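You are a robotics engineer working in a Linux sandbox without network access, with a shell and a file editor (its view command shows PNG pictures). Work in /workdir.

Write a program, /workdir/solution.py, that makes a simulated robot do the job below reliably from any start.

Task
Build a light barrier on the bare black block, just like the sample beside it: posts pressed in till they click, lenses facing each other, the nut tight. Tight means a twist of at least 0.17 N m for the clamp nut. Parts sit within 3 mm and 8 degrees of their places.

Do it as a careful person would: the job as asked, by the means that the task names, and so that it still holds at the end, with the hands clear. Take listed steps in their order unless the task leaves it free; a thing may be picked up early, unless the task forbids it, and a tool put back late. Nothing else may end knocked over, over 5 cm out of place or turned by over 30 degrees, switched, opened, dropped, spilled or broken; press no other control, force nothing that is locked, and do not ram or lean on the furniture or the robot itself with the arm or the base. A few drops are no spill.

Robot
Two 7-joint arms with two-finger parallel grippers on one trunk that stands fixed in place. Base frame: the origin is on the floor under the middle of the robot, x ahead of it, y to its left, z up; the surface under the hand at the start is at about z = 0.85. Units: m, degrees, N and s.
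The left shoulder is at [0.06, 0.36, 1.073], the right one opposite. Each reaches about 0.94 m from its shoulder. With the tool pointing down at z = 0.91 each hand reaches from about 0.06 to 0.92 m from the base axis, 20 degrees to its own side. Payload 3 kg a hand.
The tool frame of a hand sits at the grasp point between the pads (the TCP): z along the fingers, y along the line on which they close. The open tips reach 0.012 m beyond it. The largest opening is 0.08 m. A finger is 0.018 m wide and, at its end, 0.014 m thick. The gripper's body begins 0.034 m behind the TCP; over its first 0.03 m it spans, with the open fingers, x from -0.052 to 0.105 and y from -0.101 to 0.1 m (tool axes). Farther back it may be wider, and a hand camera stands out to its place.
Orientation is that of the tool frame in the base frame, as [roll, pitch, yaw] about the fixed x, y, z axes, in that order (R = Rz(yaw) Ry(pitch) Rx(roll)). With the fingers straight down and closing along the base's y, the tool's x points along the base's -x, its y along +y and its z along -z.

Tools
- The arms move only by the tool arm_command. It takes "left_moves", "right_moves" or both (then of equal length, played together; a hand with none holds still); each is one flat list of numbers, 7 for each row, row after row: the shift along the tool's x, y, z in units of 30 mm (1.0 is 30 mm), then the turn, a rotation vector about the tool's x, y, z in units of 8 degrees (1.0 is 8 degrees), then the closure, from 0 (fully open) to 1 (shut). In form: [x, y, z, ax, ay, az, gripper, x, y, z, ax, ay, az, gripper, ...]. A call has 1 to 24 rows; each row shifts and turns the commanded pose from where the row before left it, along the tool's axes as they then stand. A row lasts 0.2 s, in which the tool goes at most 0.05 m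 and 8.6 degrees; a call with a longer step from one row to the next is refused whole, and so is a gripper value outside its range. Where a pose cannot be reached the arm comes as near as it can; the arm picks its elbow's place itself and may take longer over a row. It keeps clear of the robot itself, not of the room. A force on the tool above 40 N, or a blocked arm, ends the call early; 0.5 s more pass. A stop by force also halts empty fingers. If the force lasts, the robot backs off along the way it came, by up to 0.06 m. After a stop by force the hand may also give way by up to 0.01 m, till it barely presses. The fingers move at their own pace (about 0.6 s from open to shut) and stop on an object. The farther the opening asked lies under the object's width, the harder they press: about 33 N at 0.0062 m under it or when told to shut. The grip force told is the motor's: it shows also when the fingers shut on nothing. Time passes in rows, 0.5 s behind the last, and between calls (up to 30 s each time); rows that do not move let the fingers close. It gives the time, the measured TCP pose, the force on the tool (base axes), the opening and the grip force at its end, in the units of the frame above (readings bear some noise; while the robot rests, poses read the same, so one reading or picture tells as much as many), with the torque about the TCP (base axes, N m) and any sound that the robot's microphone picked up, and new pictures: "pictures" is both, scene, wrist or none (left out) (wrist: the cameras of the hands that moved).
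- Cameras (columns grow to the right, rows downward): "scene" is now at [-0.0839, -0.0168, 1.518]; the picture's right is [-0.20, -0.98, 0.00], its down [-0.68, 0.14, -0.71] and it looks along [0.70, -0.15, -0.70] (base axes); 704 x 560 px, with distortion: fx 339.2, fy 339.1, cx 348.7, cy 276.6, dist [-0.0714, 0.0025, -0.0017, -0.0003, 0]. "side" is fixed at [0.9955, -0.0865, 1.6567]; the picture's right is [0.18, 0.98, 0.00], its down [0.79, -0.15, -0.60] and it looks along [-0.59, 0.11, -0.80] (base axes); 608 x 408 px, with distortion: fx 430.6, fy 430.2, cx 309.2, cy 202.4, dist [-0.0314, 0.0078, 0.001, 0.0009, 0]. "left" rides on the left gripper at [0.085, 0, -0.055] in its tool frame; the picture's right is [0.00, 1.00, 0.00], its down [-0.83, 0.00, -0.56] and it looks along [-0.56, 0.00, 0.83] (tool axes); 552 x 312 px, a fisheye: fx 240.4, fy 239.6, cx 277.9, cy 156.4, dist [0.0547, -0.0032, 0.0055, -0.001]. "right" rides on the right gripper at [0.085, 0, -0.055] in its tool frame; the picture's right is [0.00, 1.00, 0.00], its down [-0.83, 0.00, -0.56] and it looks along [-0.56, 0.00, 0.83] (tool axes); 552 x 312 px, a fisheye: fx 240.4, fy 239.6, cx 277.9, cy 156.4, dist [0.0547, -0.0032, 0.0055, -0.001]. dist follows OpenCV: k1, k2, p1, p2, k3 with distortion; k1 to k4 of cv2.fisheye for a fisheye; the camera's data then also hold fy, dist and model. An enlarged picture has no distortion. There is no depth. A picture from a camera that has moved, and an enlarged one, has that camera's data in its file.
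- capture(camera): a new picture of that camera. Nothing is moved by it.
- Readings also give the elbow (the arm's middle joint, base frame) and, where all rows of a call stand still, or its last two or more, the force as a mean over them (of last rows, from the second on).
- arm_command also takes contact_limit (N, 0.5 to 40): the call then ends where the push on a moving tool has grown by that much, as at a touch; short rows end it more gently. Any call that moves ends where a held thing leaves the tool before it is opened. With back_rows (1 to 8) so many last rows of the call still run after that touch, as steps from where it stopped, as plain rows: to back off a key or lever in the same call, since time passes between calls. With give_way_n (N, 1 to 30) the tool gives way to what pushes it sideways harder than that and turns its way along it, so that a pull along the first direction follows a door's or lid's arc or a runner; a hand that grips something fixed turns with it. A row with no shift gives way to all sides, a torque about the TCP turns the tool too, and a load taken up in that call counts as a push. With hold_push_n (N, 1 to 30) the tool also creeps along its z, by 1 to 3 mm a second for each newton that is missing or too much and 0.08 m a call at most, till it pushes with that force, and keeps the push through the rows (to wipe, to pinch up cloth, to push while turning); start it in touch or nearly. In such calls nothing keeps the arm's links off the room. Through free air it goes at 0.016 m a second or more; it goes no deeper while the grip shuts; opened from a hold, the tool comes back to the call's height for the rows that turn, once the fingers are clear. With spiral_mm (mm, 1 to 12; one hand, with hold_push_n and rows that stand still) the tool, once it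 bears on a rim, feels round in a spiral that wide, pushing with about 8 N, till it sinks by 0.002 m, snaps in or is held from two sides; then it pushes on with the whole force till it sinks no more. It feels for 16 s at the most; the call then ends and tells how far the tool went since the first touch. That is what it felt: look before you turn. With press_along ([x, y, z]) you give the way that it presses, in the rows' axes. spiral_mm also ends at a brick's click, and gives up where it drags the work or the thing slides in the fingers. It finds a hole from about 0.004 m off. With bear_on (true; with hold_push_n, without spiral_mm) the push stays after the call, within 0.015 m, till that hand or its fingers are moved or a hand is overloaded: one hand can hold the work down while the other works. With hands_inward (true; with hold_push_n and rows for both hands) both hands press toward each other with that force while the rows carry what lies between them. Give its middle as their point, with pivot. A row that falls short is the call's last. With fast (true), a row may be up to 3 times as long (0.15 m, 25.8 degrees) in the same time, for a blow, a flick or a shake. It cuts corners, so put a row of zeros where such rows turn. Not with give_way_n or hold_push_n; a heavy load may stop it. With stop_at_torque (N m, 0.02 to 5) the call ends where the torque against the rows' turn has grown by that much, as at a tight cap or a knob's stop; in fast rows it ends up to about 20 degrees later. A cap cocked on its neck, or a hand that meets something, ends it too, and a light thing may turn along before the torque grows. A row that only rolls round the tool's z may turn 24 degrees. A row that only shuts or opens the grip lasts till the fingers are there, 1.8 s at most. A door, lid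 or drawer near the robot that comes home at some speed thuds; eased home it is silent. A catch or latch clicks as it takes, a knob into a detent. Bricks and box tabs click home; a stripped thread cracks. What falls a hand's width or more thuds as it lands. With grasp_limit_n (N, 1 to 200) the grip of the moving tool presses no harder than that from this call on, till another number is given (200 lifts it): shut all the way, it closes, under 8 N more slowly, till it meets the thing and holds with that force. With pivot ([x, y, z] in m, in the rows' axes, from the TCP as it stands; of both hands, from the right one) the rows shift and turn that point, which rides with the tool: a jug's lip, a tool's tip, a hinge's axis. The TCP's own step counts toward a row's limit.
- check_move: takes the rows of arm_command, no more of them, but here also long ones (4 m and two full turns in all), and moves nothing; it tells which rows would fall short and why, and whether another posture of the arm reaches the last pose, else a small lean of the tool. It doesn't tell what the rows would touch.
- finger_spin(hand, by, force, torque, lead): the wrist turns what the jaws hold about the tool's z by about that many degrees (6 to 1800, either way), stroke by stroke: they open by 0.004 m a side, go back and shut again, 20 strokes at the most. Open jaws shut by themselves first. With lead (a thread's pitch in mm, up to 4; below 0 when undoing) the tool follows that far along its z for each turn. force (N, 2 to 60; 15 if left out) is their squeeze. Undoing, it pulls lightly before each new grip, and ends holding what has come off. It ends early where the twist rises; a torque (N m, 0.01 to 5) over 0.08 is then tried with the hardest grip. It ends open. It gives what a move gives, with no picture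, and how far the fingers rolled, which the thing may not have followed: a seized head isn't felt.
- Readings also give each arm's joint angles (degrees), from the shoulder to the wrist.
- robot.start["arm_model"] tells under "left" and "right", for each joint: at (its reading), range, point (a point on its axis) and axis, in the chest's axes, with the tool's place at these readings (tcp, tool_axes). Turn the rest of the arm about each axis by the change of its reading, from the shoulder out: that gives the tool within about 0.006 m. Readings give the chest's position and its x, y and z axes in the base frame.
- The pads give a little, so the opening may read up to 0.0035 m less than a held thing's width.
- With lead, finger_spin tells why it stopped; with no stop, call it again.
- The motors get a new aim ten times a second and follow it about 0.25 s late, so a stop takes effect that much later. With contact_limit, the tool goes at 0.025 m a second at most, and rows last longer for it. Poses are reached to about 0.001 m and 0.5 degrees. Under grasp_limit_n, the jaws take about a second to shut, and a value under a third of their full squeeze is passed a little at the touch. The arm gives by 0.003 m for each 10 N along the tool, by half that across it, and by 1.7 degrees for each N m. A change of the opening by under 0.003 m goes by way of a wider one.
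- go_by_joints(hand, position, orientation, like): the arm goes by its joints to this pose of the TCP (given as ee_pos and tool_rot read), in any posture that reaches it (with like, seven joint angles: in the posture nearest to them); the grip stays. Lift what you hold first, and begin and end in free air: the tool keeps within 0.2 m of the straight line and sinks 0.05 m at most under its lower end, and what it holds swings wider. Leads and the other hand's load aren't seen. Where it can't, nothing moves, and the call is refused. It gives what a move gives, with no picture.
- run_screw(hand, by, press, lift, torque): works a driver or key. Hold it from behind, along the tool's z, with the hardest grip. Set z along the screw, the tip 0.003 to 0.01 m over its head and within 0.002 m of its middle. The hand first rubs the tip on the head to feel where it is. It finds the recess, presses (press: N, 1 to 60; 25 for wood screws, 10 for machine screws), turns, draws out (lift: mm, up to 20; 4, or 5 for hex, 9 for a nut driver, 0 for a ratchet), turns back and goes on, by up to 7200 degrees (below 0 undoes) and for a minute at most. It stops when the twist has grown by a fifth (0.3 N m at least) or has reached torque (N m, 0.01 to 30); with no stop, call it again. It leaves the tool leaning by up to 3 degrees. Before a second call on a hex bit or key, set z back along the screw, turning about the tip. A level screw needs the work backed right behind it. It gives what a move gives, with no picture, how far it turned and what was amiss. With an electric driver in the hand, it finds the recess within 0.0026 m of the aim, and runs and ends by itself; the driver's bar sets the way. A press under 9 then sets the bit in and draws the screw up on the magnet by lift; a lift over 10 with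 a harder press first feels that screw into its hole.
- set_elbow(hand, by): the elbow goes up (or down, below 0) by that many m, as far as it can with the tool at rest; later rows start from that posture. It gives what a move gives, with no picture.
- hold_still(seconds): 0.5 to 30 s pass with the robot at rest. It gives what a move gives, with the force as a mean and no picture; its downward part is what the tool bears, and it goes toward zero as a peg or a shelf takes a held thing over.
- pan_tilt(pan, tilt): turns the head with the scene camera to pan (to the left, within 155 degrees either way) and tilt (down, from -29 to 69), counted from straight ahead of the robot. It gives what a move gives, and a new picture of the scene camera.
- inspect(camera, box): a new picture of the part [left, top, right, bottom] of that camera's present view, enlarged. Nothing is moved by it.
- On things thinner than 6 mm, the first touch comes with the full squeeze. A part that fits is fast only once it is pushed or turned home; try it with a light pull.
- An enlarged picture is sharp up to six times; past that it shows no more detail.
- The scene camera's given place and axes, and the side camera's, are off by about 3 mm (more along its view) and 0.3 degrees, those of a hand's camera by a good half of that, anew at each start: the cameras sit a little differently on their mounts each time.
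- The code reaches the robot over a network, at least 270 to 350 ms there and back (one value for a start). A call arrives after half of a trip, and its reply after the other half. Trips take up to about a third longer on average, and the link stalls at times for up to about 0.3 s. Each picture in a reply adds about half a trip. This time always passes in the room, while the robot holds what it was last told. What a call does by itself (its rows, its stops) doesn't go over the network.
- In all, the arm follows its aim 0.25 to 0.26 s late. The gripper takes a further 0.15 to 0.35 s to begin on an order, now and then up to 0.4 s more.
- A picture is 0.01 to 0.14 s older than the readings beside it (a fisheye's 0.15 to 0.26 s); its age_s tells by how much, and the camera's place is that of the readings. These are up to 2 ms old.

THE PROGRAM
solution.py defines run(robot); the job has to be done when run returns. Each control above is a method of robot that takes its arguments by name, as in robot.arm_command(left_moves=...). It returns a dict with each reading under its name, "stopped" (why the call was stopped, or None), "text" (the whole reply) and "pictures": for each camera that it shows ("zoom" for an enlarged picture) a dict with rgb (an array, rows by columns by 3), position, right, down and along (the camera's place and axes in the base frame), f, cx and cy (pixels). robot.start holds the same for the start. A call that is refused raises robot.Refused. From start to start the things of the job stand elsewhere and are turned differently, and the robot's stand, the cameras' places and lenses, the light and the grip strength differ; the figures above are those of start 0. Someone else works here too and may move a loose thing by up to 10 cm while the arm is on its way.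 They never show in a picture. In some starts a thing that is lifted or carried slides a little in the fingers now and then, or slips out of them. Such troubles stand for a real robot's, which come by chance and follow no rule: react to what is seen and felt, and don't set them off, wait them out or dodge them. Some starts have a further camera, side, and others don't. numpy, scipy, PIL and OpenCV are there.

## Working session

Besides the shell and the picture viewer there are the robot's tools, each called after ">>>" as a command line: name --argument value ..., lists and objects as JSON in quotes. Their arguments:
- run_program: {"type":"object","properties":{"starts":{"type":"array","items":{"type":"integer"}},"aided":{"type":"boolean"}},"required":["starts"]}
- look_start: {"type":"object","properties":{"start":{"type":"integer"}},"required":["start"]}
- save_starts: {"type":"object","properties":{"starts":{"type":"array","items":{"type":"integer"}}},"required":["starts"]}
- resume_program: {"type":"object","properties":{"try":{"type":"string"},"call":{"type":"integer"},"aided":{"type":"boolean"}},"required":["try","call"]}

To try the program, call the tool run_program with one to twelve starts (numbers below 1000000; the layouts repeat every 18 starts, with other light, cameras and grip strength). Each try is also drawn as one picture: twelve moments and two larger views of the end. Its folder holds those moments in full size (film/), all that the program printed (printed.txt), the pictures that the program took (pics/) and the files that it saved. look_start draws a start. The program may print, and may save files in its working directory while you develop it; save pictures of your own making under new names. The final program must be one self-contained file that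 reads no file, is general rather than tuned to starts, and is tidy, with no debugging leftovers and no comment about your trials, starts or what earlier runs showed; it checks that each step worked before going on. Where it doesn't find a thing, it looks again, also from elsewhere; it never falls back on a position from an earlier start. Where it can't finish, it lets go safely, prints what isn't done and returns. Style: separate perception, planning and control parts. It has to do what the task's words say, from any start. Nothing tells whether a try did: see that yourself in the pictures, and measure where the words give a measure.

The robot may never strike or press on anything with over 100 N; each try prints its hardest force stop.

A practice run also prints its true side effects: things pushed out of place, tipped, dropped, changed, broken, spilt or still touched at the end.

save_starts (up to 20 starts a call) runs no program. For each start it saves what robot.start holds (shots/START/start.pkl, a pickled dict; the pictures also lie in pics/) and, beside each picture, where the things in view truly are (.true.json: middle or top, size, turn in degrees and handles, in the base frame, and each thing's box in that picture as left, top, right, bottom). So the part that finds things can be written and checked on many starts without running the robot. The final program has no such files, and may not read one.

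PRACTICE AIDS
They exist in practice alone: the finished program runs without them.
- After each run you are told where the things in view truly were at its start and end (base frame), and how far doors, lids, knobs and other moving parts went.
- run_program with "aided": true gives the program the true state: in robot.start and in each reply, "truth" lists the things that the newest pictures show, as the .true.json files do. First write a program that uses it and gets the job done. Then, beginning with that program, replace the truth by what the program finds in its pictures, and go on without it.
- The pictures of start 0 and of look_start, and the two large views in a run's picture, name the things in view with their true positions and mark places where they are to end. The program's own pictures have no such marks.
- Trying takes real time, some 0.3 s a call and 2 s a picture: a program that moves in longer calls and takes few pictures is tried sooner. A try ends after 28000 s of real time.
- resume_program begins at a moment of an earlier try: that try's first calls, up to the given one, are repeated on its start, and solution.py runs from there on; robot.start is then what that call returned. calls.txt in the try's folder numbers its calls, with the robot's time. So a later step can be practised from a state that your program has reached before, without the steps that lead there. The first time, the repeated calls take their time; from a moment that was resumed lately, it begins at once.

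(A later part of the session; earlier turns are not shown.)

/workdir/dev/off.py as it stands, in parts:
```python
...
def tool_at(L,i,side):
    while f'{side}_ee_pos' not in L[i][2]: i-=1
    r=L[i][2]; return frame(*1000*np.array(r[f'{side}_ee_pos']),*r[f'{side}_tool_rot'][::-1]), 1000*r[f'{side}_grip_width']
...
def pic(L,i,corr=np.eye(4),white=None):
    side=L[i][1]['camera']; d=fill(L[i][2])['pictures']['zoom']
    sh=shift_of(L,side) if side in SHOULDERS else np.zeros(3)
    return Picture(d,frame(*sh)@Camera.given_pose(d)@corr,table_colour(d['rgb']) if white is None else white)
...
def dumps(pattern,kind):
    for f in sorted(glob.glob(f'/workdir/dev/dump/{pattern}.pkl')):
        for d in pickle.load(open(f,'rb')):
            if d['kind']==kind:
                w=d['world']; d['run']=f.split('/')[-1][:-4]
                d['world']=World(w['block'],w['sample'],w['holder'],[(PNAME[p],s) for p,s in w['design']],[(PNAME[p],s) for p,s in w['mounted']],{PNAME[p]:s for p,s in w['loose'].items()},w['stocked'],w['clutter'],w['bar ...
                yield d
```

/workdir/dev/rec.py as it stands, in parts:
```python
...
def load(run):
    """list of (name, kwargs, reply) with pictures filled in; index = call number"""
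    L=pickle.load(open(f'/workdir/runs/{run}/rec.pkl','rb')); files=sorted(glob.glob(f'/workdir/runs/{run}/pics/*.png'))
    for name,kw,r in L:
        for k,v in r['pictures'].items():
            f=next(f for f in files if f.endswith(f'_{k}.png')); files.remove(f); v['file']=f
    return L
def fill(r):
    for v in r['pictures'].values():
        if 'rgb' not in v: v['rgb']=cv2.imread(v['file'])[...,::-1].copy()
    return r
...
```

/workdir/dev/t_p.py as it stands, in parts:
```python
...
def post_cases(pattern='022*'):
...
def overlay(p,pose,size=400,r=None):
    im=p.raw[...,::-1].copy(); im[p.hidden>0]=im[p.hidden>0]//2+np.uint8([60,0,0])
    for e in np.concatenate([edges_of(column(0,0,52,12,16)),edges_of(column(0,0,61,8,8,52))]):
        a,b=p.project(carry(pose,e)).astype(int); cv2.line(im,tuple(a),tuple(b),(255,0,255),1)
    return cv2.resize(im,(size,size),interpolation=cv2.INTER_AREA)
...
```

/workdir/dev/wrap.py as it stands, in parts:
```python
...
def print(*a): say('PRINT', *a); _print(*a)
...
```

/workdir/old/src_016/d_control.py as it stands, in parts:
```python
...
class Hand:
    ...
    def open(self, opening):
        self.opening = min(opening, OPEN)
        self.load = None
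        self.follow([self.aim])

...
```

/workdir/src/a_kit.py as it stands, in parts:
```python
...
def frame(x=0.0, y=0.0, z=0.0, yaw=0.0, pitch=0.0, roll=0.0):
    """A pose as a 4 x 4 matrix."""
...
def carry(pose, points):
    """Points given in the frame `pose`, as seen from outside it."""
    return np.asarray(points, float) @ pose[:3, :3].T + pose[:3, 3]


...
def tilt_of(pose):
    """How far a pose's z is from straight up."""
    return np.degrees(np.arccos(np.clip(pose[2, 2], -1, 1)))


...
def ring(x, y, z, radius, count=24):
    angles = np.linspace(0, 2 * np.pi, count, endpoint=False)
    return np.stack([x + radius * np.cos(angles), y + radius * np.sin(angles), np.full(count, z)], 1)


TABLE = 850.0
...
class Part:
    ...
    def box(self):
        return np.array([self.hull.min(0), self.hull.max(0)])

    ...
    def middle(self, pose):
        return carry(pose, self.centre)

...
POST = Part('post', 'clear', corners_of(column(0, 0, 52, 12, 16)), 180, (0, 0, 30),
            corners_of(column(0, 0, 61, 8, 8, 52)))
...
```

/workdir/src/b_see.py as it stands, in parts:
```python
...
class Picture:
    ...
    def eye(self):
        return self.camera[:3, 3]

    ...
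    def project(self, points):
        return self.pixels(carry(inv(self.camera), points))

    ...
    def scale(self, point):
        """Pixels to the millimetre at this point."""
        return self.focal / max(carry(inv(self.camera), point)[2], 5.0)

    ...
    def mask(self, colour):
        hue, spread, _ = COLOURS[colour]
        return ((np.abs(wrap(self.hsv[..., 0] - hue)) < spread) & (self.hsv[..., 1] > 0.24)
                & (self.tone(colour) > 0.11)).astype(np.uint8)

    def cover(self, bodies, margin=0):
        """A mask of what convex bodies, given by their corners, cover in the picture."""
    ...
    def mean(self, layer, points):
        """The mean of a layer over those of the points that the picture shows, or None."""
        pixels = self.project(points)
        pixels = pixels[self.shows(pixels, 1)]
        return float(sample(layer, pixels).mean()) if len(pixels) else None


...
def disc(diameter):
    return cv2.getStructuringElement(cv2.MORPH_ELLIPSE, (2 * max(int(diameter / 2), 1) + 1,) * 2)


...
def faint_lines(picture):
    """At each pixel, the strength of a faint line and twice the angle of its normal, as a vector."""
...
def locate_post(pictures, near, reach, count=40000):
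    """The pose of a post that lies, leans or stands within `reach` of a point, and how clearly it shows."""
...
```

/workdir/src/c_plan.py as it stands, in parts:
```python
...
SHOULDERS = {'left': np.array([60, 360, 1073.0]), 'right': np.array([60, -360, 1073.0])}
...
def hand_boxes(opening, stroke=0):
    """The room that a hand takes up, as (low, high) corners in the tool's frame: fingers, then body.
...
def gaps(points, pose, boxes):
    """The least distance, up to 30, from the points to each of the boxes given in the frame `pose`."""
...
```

```bash
cd /workdir/dev && python3 rec.py 022_start0 344 350 | cut -c1-620; python3 rec.py 022_start0 428 429 | cut -c1-720; python3 rec.py 022_start0 pic 4 344 345 352 404
```

```text
344 23 {} 765.2 [0.4676, -0.0084, 0.943] [179.5, 46.9, -137.2] [0.7, 0.1, 0.3] 0.015 [71.4, 14.2, -37.1, 151.6, -22.5, -32.6, 20.2] ["right joints allow a turn about the tool's z of: [110.0, -230.0]", 'stops so far: 1, the hardest at 40 N']
345 4 {'contact_limit': 8} 767.0 [0.4676, -0.0084, 0.9284] [-180.0, 46.7, -136.6] [1.1, -0.9, -0.6] 0.015 [24.3, 14.5, 15.9, 152.3, 0.0, -32.8, -5.4] ["right joints allow a turn about the tool's z of: [120.0, -210.0]", 'stops so far: 1, the hardest at 40 N']
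346 1 {} 768.9 [0.4687, -0.0071, 0.9262] [-179.9, 46.6, -136.6] [0.0, 0.4, 0.8] 0.015 [24.7, 15.0, 15.7, 152.0, 0.4, -32.9, -5.7] ["right joints allow a turn about the tool's z of: [120.0, -200.0]", 'stops so far: 1, the hardest at 40 N']
347 1 {} 770.0 [0.4678, -0.0083, 0.927] [-179.9, 46.6, -136.6] [-0.5, -0.3, -0.3] 0.015 [24.6, 14.6, 15.8, 152.3, 0.3, -32.8, -5.6] ["right joints allow a turn about the tool's z of: [120.0, -200.0]", 'stops so far: 1, the hardest at 40 N']
348 1 {} 771.0 [0.4679, -0.0075, 0.9273] [-179.9, 46.6, -136.6] [0.1, 0.0, -0.3] 0.015 [24.7, 14.7, 15.7, 152.2, 0.5, -32.8, -5.7] ["right joints allow a turn about the tool's z of: [120.0, -210.0]", 'stops so far: 1, the hardest at 40 N']
349 5 {'hold_push_n': 6, 'press_along': [0.7313537016191705, -9.410713975657809e-18, 0.6819983600624987], 'spiral_mm': 2} 783.9 [0.4685, -0.0069, 0.9261] [-179.9, 46.6, -136.6] [0.9, 0.1, -0.6] 0.015 [24.7, 15.0, 15.7, 152.0, 0.5, -32.9, -5.8] ['right hand out of reach, approached as far as the arm can: row 2, 3, 4, 5 (row 2: joint 6 at its end (1 is at the shoulder); short by 0.0 m and 0.0 degrees)', "right joints allow a turn about the tool's z of: [120.0, -200.0]", 'stops so far: 1, the hardest at 40 N']
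350 6 {'contact_limit': 8} 786.7 [0.4679, -0.0075, 0.9508] [179.5, 46.9, -137.0] [0.8, -1.3, -0.6] 0.015 [22.9, 10.3, 16.8, 152.9, -2.1, -29.6, -2.8] ["right joints allow a turn about the tool's z of: [150.0, -240.0]", 'stops so far: 1, the hardest at 40 N']
428 5 {'hold_push_n': 6, 'press_along': [0.7313537016191708, 7.539664226193274e-17, 0.6819983600624984], 'spiral_mm': 4} 1000.6 [0.4687, -0.0072, 0.9231] [179.1, 46.3, -137.3] [0.8, -0.1, 0.6] 0.0153 [21.7, 15.7, 18.5, 151.8, 0.4, -32.9, -6.0] ['right hand out of reach, approached as far as the arm can: row 3, 4, 5 (row 3: joint 6 at its end (1 is at the shoulder); short by 0.0 m and 0.0 degrees)', "right joints allow a turn about the tool's z of: [120.0, -200.0]", 'stops so far: 1, the hardest at 40 N']
429 5 {'hold_push_n': 20, 'press_along': [0.7229671459095681, -0.010851909255939984, 0.6907971786283398]} 1001.7 [0.4692, -0.0074, 0.9229] [179.0, 46.2, -137.3] [-1.7, -0.8, -1.1] 0.0153 [21.6, 15.6, 18.5, 151.7, 0.1, -32.6, -5.9] ['right hand out of reach, approached as far as the arm can: row 1 (row 1: joint 6 at its end (1 is at the shoulder); short by 0.0 m and 0.0 degrees)', "right joints allow a turn about the tool's z of: [120.0, -200.0]", 'stops so far: 1, the hardest at 40 N']Traceback (most recent call last):
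  File "/workdir/dev/rec.py", line 17, in <module>
    mont([next(iter(L[int(i)][2]['pictures'].values()))['file'] for i in sys.argv[4:]],'/workdir/pics/a.png',int(sys.argv[3]),1600)
          ~~~~^^^^^^^^^^^^^^^^^^^^^^^^^^^^^^^^^^^^^^^^^
StopIteration
```

View /workdir/pics/a.png

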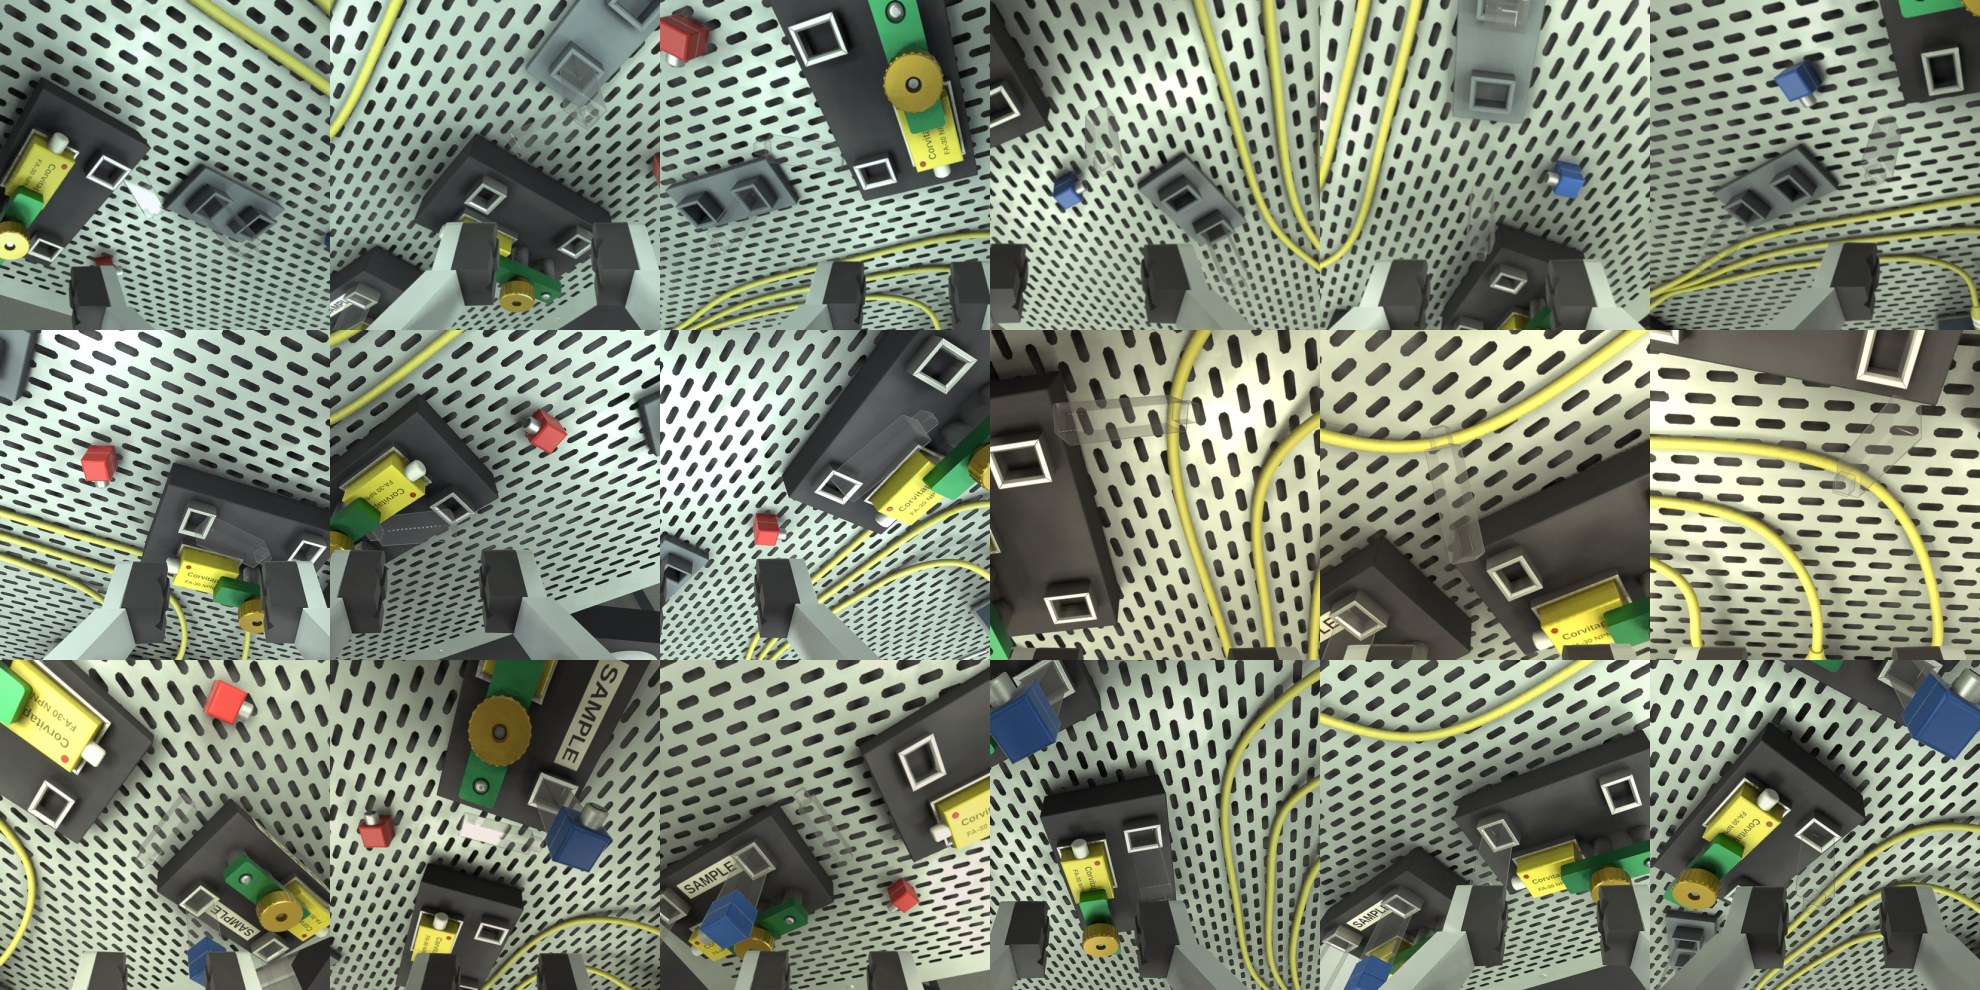

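```bash
cd /workdir/dev && python3 - <<'E'
from rec import *
L=load('022_start0')
m=L[0][2]['arm_model']
for s in ('left','right'):
    print(s)
    for k,v in m[s].items():
        if isinstance(v,list) and isinstance(v[0],dict):
            for j in v: print('  ',j)
        else: print(' ',k,v)
for i in range(len(L)):
    if L[i][0]=='check_move' and 335<i<345: print(i,L[i][2]['text'][:600])
E
python3 rec.py 022_start12 252 260 | cut -c1-520 | grep -v inspect | tail -3; ls ../runs/022_start12/film | head -20
```

```text
left
  at [5.1, 1.93, 4.31, 100.34, -0.15, 77.74, 9.46]
  range [[-164.0, 164.0], [-99.0, 99.0], [-164.0, 164.0], [6.0, 174.0], [-164.0, 164.0], [-33.0, 179.0], [-209.0, 119.0]]
  point [[0.06, 0.36, 0.0], [0.06, 0.36, 0.0], [0.0706, 0.3591, 0.3158], [0.1519, 0.3456, 0.3131], [0.5394, 0.2814, 0.3121], [0.5394, 0.2814, 0.3121], [0.6262, 0.267, 0.2051]]
  axis [[0.0, 0.0, -1.0], [0.0888, 0.996, 0.0], [-0.0335, 0.003, -0.9994], [0.1633, 0.9866, -0.0025], [-0.964, 0.1601, 0.2124], [0.1639, 0.9865, 0.0], [0.0001, 0.0, 1.0]]
  slides [False, False, False, False, False, False, False]
  tcp [0.6262, 0.267, 0.1051]
  tool_axes [[-1.0, -0.0005, 0.0001], [-0.0005, 1.0, 0.0], [-0.0001, 0.0, -1.0]]
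right
  at [5.15, -4.92, 1.28, 117.43, 0.12, 67.49, 6.34]
  range [[-164.0, 164.0], [-99.0, 99.0], [-164.0, 164.0], [6.0, 174.0], [-164.0, 164.0], [-33.0, 179.0], [-209.0, 119.0]]
  point [[0.06, -0.36, 0.0], [0.06, -0.36, 0.0], [0.033, -0.3624, 0.3148], [0.1147, -0.3532, 0.3219], [0.4986, -0.3102, 0.2511], [0.4986, -0.3102, 0.2511], [0.5861, -0.3004, 0.1441]]
  axis [[0.0, 0.0, 1.0], [-0.0897, 0.996, 0.0], [-0.0855, -0.0077, 0.9963], [-0.1118, 0.9937, -0.0019], [0.9181, 0.1025, -0.3829], [-0.111, 0.9938, 0.0], [0.0, 0.0, -1.0]]
  slides [False, False, False, False, False, False, False]
  tcp [0.5861, -0.3004, 0.0441]
  tool_axes [[-1.0, -0.0005, 0.0], [-0.0005, 1.0, 0.0], [0.0, 0.0, -1.0]]
339 every row is in reach
258 1 {} 525.4 [0.5612, 0.1817, 0.919] [179.7, -68.0, -142.0] [0.3, -0.3, 0.5] 0.0116 [12.1, 40.1, -10.0, 92.1, 43.9, 108.1, 28.0] ["left joints allow a turn about the tool's z of: [290.0, -100.0]"]
259 5 {'hold_push_n': 6, 'press_along': [-0.9271838545667875, -3.087641294648583e-16, 0.374606593415912], 'spiral_mm': 2} 529.6 [0.5609, 0.1821, 0.9137] [-179.7, -67.8, -142.8] [-2.9, -0.4, 0.3] 0.0116 [12.0, 40.7, -9.7, 92.0, 43.7, 107.6, 27.4] ["left joints allow a turn about the tool's z of: [290.0, -100.0]", 'the left tool went since the first touch: [-0.0001, -0.0001, 0.0001]', 'the left wrist leant on something, up to 41 N', 'hardest press of base, trunk or arm so far: 39 N', 'stops so far: 1', 'stopped in ro
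260 5 {'hold_push_n': 20, 'press_along': [-0.9258705848099948, 0.001978360693816794, 0.37783560747044986]} 531.3 [0.5612, 0.182, 0.9126] [-178.9, -67.5, -143.8] [-5.2, 0.8, -1.6] 0.0112 [11.9, 40.8, -9.6, 91.9, 43.4, 107.4, 27.1] ["left joints allow a turn about the tool's z of: [290.0, -100.0]", 'the left wrist leant on something, up to 47 N', 'hardest press of base, trunk or arm so far: 46 N', 'stops so far: 2', 'stopped in row 5 (left hand): the arm was blocked (hand on something outside); the commanded pose is 
00_0s.png
01_48s.png
02_101s.png
03_172s.png
04_269s.png
05_432s.png
06_603s.png
07_789s.png
08_995s.png
09_1229s.png
10_1520s.png
11_1638s.png
```

```bash
cd /workdir/dev && cat > t_arm.py <<'E'
from off import *
def fk(m,q):
    T=np.eye(4); pts=[]
    for at,p,a,qq in zip(m['at'],m['point'],m['axis'],q):
        p=np.array(p)*1e3+[0,0,1073.1]; a=np.array(a)/norm(a)
        pts.append(carry(T,p))
        R=np.eye(4); R[:3,:3]=Rotation.from_rotvec(a*(qq-at),degrees=True).as_matrix()
        T=T@frame(*p)@R@frame(*-p)
    return np.array(pts),carry(T,np.array(m['tcp'])*1e3+[0,0,1073.1])
if __name__=='__main__':
    L=load('022_start12'); m=L[0][2]['arm_model']['left']
    r=L[259][2]; P,t=fk(m,r['left_joint angles']); print(P.round(),t,r['left_ee_pos'])
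    d=[d for d in dumps('022_start12','plan') if d['call']>240][0]; w=d['world']
    tool,_=tool_at(L,259,'left')
    for i in range(len(L)):
        if L[i][0]=='inspect' and L[i][1]['camera']=='scene': break
    print([(t['name'],t.get('centre'),t.get('size')) for t in L[i][2]['truth'] if 'plug' in t['name'] or 'contr' in t['name']])
    p=pic(L,i); im=fill(L[i][2])['pictures']['zoom']['rgb'][...,::-1].copy()
    top=w.clutter[w.clutter[:,2]>TABLE+120]
    for h,c in ((0,(0,0,255)),(110,(0,255,0))):
        for q in p.project(top*[1,1,0]+[0,0,TABLE+h]): cv2.circle(im,tuple(q.astype(int)),1,c,-1)
    for q in p.project(np.vstack([P[3:],t])): cv2.circle(im,tuple(q.astype(int)),5,(255,0,255),-1)
    cv2.imwrite('/workdir/pics/a.png',cv2.resize(im,None,fx=1.5,fy=1.5))
    print(gaps(w.clutter,tool,hand_boxes(12)), [norm(w.clutter-q,axis=1).min() for q in P[4:]])
E
python3 t_arm.py
```

```text
[[  60.  360. 1073.]
 [  60.  360. 1073.]
 [ 262.  317. 1313.]
 [ 325.  318. 1260.]
 [ 665.  312. 1063.]
 [ 665.  312. 1063.]
 [ 634.  238.  951.]] [560.86 181.16 913.18] [0.5609, 0.1821, 0.9137]
[('controller power switch', [0.699, 0.417, 0.973], None), ('gate cable plug', [0.653, 0.349, 0.878], [0.016, 0.016, 0.054])]
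[30.   30.   30.   30.   30.   30.   23.   30.   30.   18.49] [np.float64(107.80719017413976), np.float64(107.80719017413976), np.float64(98.6252207748919)]
```

View /workdir/pics/a.png

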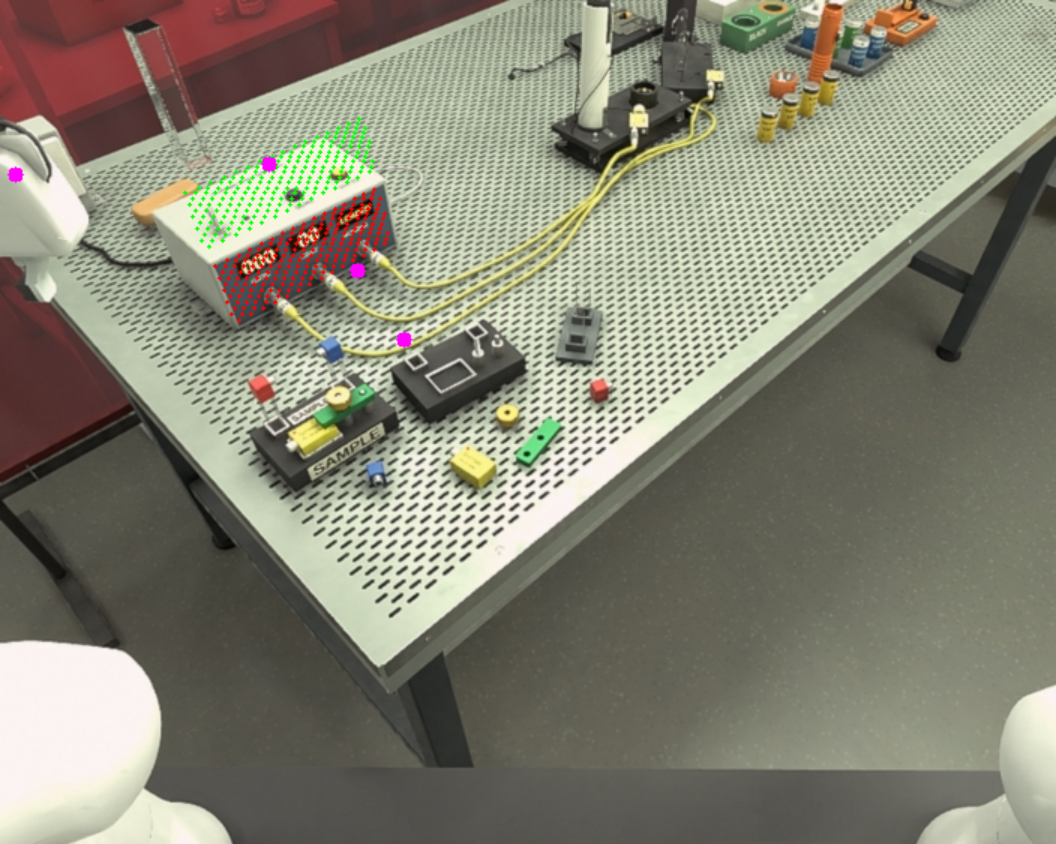

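View /workdir/runs/022_start12/film/06_603s.png

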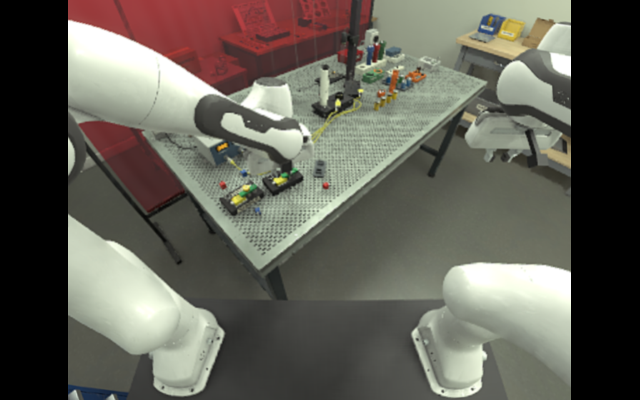

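```bash
cd /workdir/dev && cat > t_arm2.py <<'E'
from t_arm import *
def wrist(side,tool):
    axis = tool[:3, 2]
    reach = tool[:3, 3] - 207 * axis - SHOULDERS[side]
    outward = reach - (reach @ axis) * axis
    outward /= norm(outward)
    reach=reach-88*outward
    d=norm(reach)
    dip=np.degrees(np.arccos(np.clip((d*d+392.8**2-326.6**2)/(2*d*392.8),-1,1))-np.arcsin(reach[2]/d))+12.1
    lean=np.degrees(np.arctan2(axis[:2]@reach[:2]/norm(reach[:2]),-axis[2]))
    return reach+SHOULDERS[side],90-dip-lean
rows=[]
for run in ('022_start0','022_start12','022_start1','022_start7','022_start13'):
    L=load(run); M=L[0][2]['arm_model']
    for n,kw,r in L:
        for s in SHOULDERS:
            if f'{s}_moves' in kw and n=='arm_command':
                tool=frame(*1000*np.array(r[f'{s}_ee_pos']),*r[f'{s}_tool_rot'][::-1]); q=r[f'{s}_joint angles']
                P,_=fk(M[s],q); c,b=wrist(s,tool); rows.append((180-tilt_of(tool),b,q[5],norm(c-P[4]),q[2],q[4],q[3]))
R=np.array(rows); print(len(R))
for sel in (R[:,0]<5,R[:,0]>5):
    print(np.percentile(R[sel,1]-R[sel,2],[0,5,50,95,100]),np.percentile(R[sel,3],[50,95,100]),R[sel,1].min(),R[sel,1].max())
print(np.unique((R[R[:,0]>40]/[1,3,3,10,10,10,5]).round()*[1,3,3,10,10,10,5],axis=0)[::2])
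E
python3 t_arm2.py
```

```text
2035
[-20.5   -2.44  -0.1    0.07   0.15] [ 4.59 20.43 66.37] 22.455515069104518 79.5123751275339
[-45.98 -10.41  -0.84   0.81   1.72] [ 46.4   53.34 173.42] -34.99648584599226 110.96516909408908
[[ 43.  33.  57.  60.  20. -60. 130.]
 [ 43.  36.  60.  60.  20. -60. 130.]
 [ 43.  39.  78.  70.  70. -80. 130.]
 [ 43.  93.  99.  30. -30.  30.  85.]
 [ 43.  96.  99.  30. -30.  30.  85.]
 [ 44.  33.  81.  70.  70. -80. 130.]
 [ 46. -33. -33.   0.  20.   0. 150.]
 [ 47. -33. -33.   0.  10.   0. 150.]
 [ 47. -33. -33.   0.  20.  -0. 155.]
 [ 47. -33.   6. 170. -10. 160. 130.]
 [ 47. -30. -33.  40. -40. -20. 150.]
 [ 47. -30. -30.  10.  20.  -0. 155.]
 [ 47. -30.   6. 170. -10. 160. 130.]
 [ 49.  54.  69.  50.   0. -50. 100.]
 [ 49.  60.  72.  40.   0. -50.  95.]
 [ 49.  78.  78.  20. -10. -10. 135.]
 [ 49.  84.  84.  20. -10. -10. 135.]
 [ 49.  99.  99.  20. -10.  20.  85.]
 [ 67. 105. 105.  40.  -0.  40.  90.]
 [ 67. 105. 108.  50. -10.  40.  90.]
 [ 67. 108. 108.  40.  -0.  40.  90.]
 [ 67. 108. 108.  50.  -0.  40.  90.]
 [ 67. 111. 108.  50.  -0.  40.  90.]
 [ 68.  96.  93.  50.   0.  50. 100.]
 [ 68. 105. 105.  40.  -0.  40.  90.]
 [ 68. 105. 108.  50. -10.  40.  90.]
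 [ 68. 108. 105.  40.  -0.  40.  90.]
 [ 68. 108. 108.  40.  -0.  40.  90.]
 [ 68. 108. 108.  50.  -0.  40.  90.]
 [ 68. 111. 108.  40.  -0.  40.  90.]
 [ 68. 111. 111.  50. -10.  40.  90.]]
```

```bash
cd /workdir/dev && cat > t_p4.py <<'E'
from t_p import *
out=[]
t0=time.time()
for d in post_cases():
    w=d['world']; tall=w.clutter[w.clutter[:,2]>TABLE+120]
    hull=cv2.convexHull(np.float32(tall[:,:2]))[:,0]
    foot=(hull[:,None]+ring(0,0,0,40,8)[:,:2]).reshape(-1,2)
    body=np.vstack([np.column_stack([foot,np.full(len(foot),TABLE+z)]) for z in (0,130)])
    for p in d['P']:
        p.hidden|=p.cover([body])|cv2.dilate(p.mask('yellow'),disc(3+4*p.scale(d['near'])))
    pose,score=locate_post(d['P'],d['near'],d['reach'])
    err=min([norm(t-carry(pose,POST.box.mean(0))) for t in d['ts']]+[999])
    out.append(dict(run=d['run'],call=d['call'],pose=pose,score=score,err=err,reach=d['reach']))
    print(d['run'][9:],d['call'],d['reach'],'%.0f>%.0f'%(d['score'],score),'T' if err<5 else 'F',end=' | ',flush=True)
pickle.dump(out,open('p4.pkl','wb')); print(time.time()-t0)
E
timeout 560 python3 t_p4.py
```

```text
0 207 110 101>119 F | 0 213 20 335>335 T | 0 234 110 310>309 T | 0 241 20 452>453 T | 0 282 110 221>153 T | 0 289 20 144>141 F | 0 306 110 282>280 T | 0 313 20 471>472 T | 0 330 110 252>251 T | 0 337 20 507>506 T | 0 386 110 318>319 T | 0 393 20 573>574 T | 0 453 110 224>225 T | 0 460 20 369>368 T | 1 218 110 160>159 T | 1 225 20 252>251 T | 11 209 110 197>175 T | 11 216 20 373>370 T | 11 222 110 192>189 T | 11 229 20 386>383 T | 12 210 110 271>261 F | 12 217 20 200>169 T | 12 235 110 261>262 T | 12 242 20 497>499 T | 12 305 110 232>233 T | 12 312 20 421>423 T | 13 234 110 114>115 F | 13 240 20 381>384 T | 13 247 110 161>161 T | 13 254 20 293>294 T | 5 194 110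 74>74 T | 5 200 110 65>64 T | 5 207 110 81>83 F | 5 214 20 120>20 F | 5 224 110 169>48 F | 5 230 20 290>20 F | 5 236 110 443>107 F | 5 242 20 185>37 F | 5 247 110 307>34 F | 5 252 20 249>12 F | 5 261 110 443>87 F | 5 266 20 282>62 F | 5 275 110 211>50 F | 5 281 20 162>17 F | 5 287 110 188>35 F | 5 292 20 368>80 F | 5 298 110 222>24 F | 5 303 20 327>43 F | 5 307 110 450>97 F | 5 312 20 442>0 F | 7 210 110 142>140 T | 7 217 20 171>166 T | 8 220 110 99>99 F | 8 225 20 142>100 F | 8 241 110 45>112 F | 8 248 110 54>64 F | 8 255 110 137>67 F | 8 260 20 194>23 F | 8 265 110 169>40 F | 8 269 20 251>11 F | 8 273 110 415>149 F | 8 278 20 265>112 F | 349.45914697647095
```

```bash
cd /workdir/dev && cat > t_p5.py <<'E'
from t_p import *
O={(o['run'],o['call']):o for o in pickle.load(open('p4.pkl','rb'))}
ims=[]
for d in post_cases():
    o=O[d['run'],d['call']]
    if o['err']>5 and o['score']>95:
        print(d['run'],d['call'],round(o['score']),round(o['err']),POST.middle(o['pose']).round(),round(tilt_of(o['pose'])))
        ims+=[overlay(p,o['pose'],300) for p in d['P']]
while len(ims)%6: ims.append(ims[0]*0)
cv2.imwrite('/workdir/pics/a.png',np.vstack([np.hstack(ims[i:i+6]) for i in range(0,len(ims),6)]))
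E
timeout 560 python3 t_p5.py
```

```text
022_start0 207 119 43 [539.  11. 889.] 52
022_start0 289 141 9 [532. -41. 865.] 93
022_start12 210 261 41 [605. 196. 904.] 109
022_start13 234 115 17 [462. 175. 861.] 91
022_start5 236 107 197 [694. 297. 893.] 86
022_start5 307 97 162 [660. 280. 887.] 64
022_start8 220 99 135 [561. 194. 857.] 83
022_start8 225 100 149 [553. 222. 865.] 88
022_start8 241 112 164 [628. 204. 970.] 93
022_start8 273 149 225 [660. 284. 878.] 61
022_start8 278 112 382 [921. 293. 863.] 110
```

View /workdir/pics/a.png

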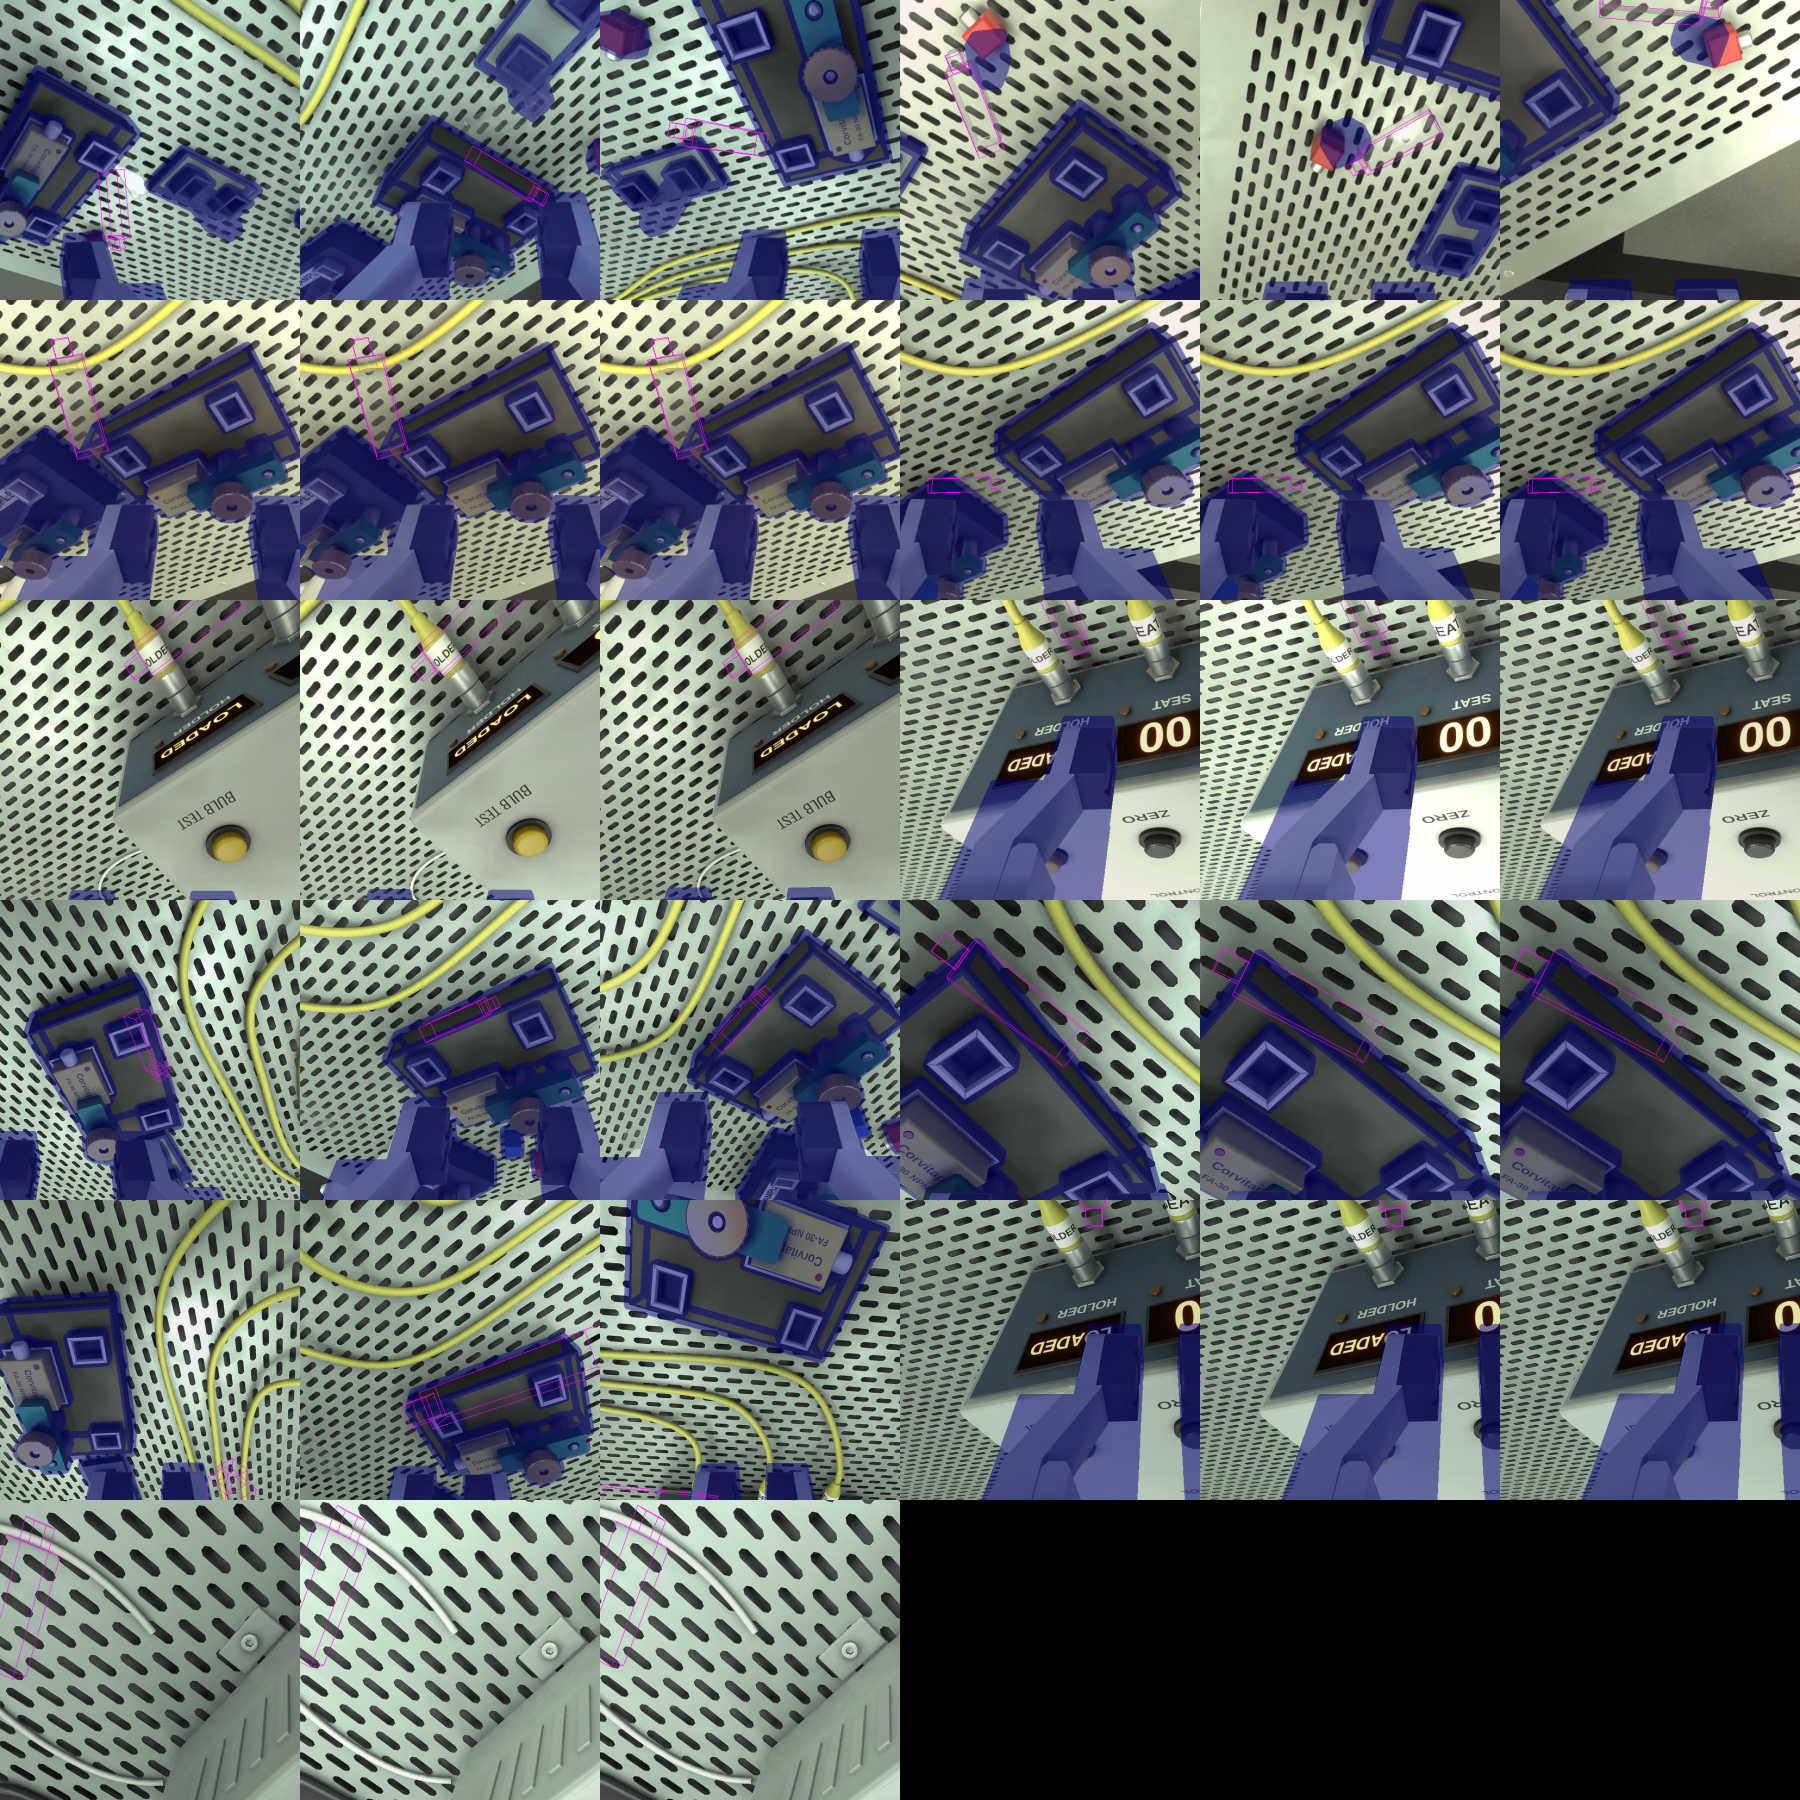

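```bash
cd /workdir/dev && cat > t_p6.py <<'E'
from t_p import *
ims=[]
for d in post_cases():
    if (d['run'][9:],d['call']) in (('8',220),('5',194),('0',207)):
        for p in d['P']:
            l=norm(faint_lines(p),axis=2); im=p.raw[...,::-1]//2; im[...,2]=np.clip(im[...,2]+l*70,0,255); im[...,1]=np.clip(im[...,1]+l*40,0,255); im[p.hidden>0,0]=150
            ims.append(cv2.resize(im,(552,552)))
cv2.imwrite('/workdir/pics/a.png',np.vstack([np.hstack(ims[i:i+3]) for i in range(0,len(ims),3)]))
E
timeout 560 python3 t_p6.py
```

```text
(no output)
```

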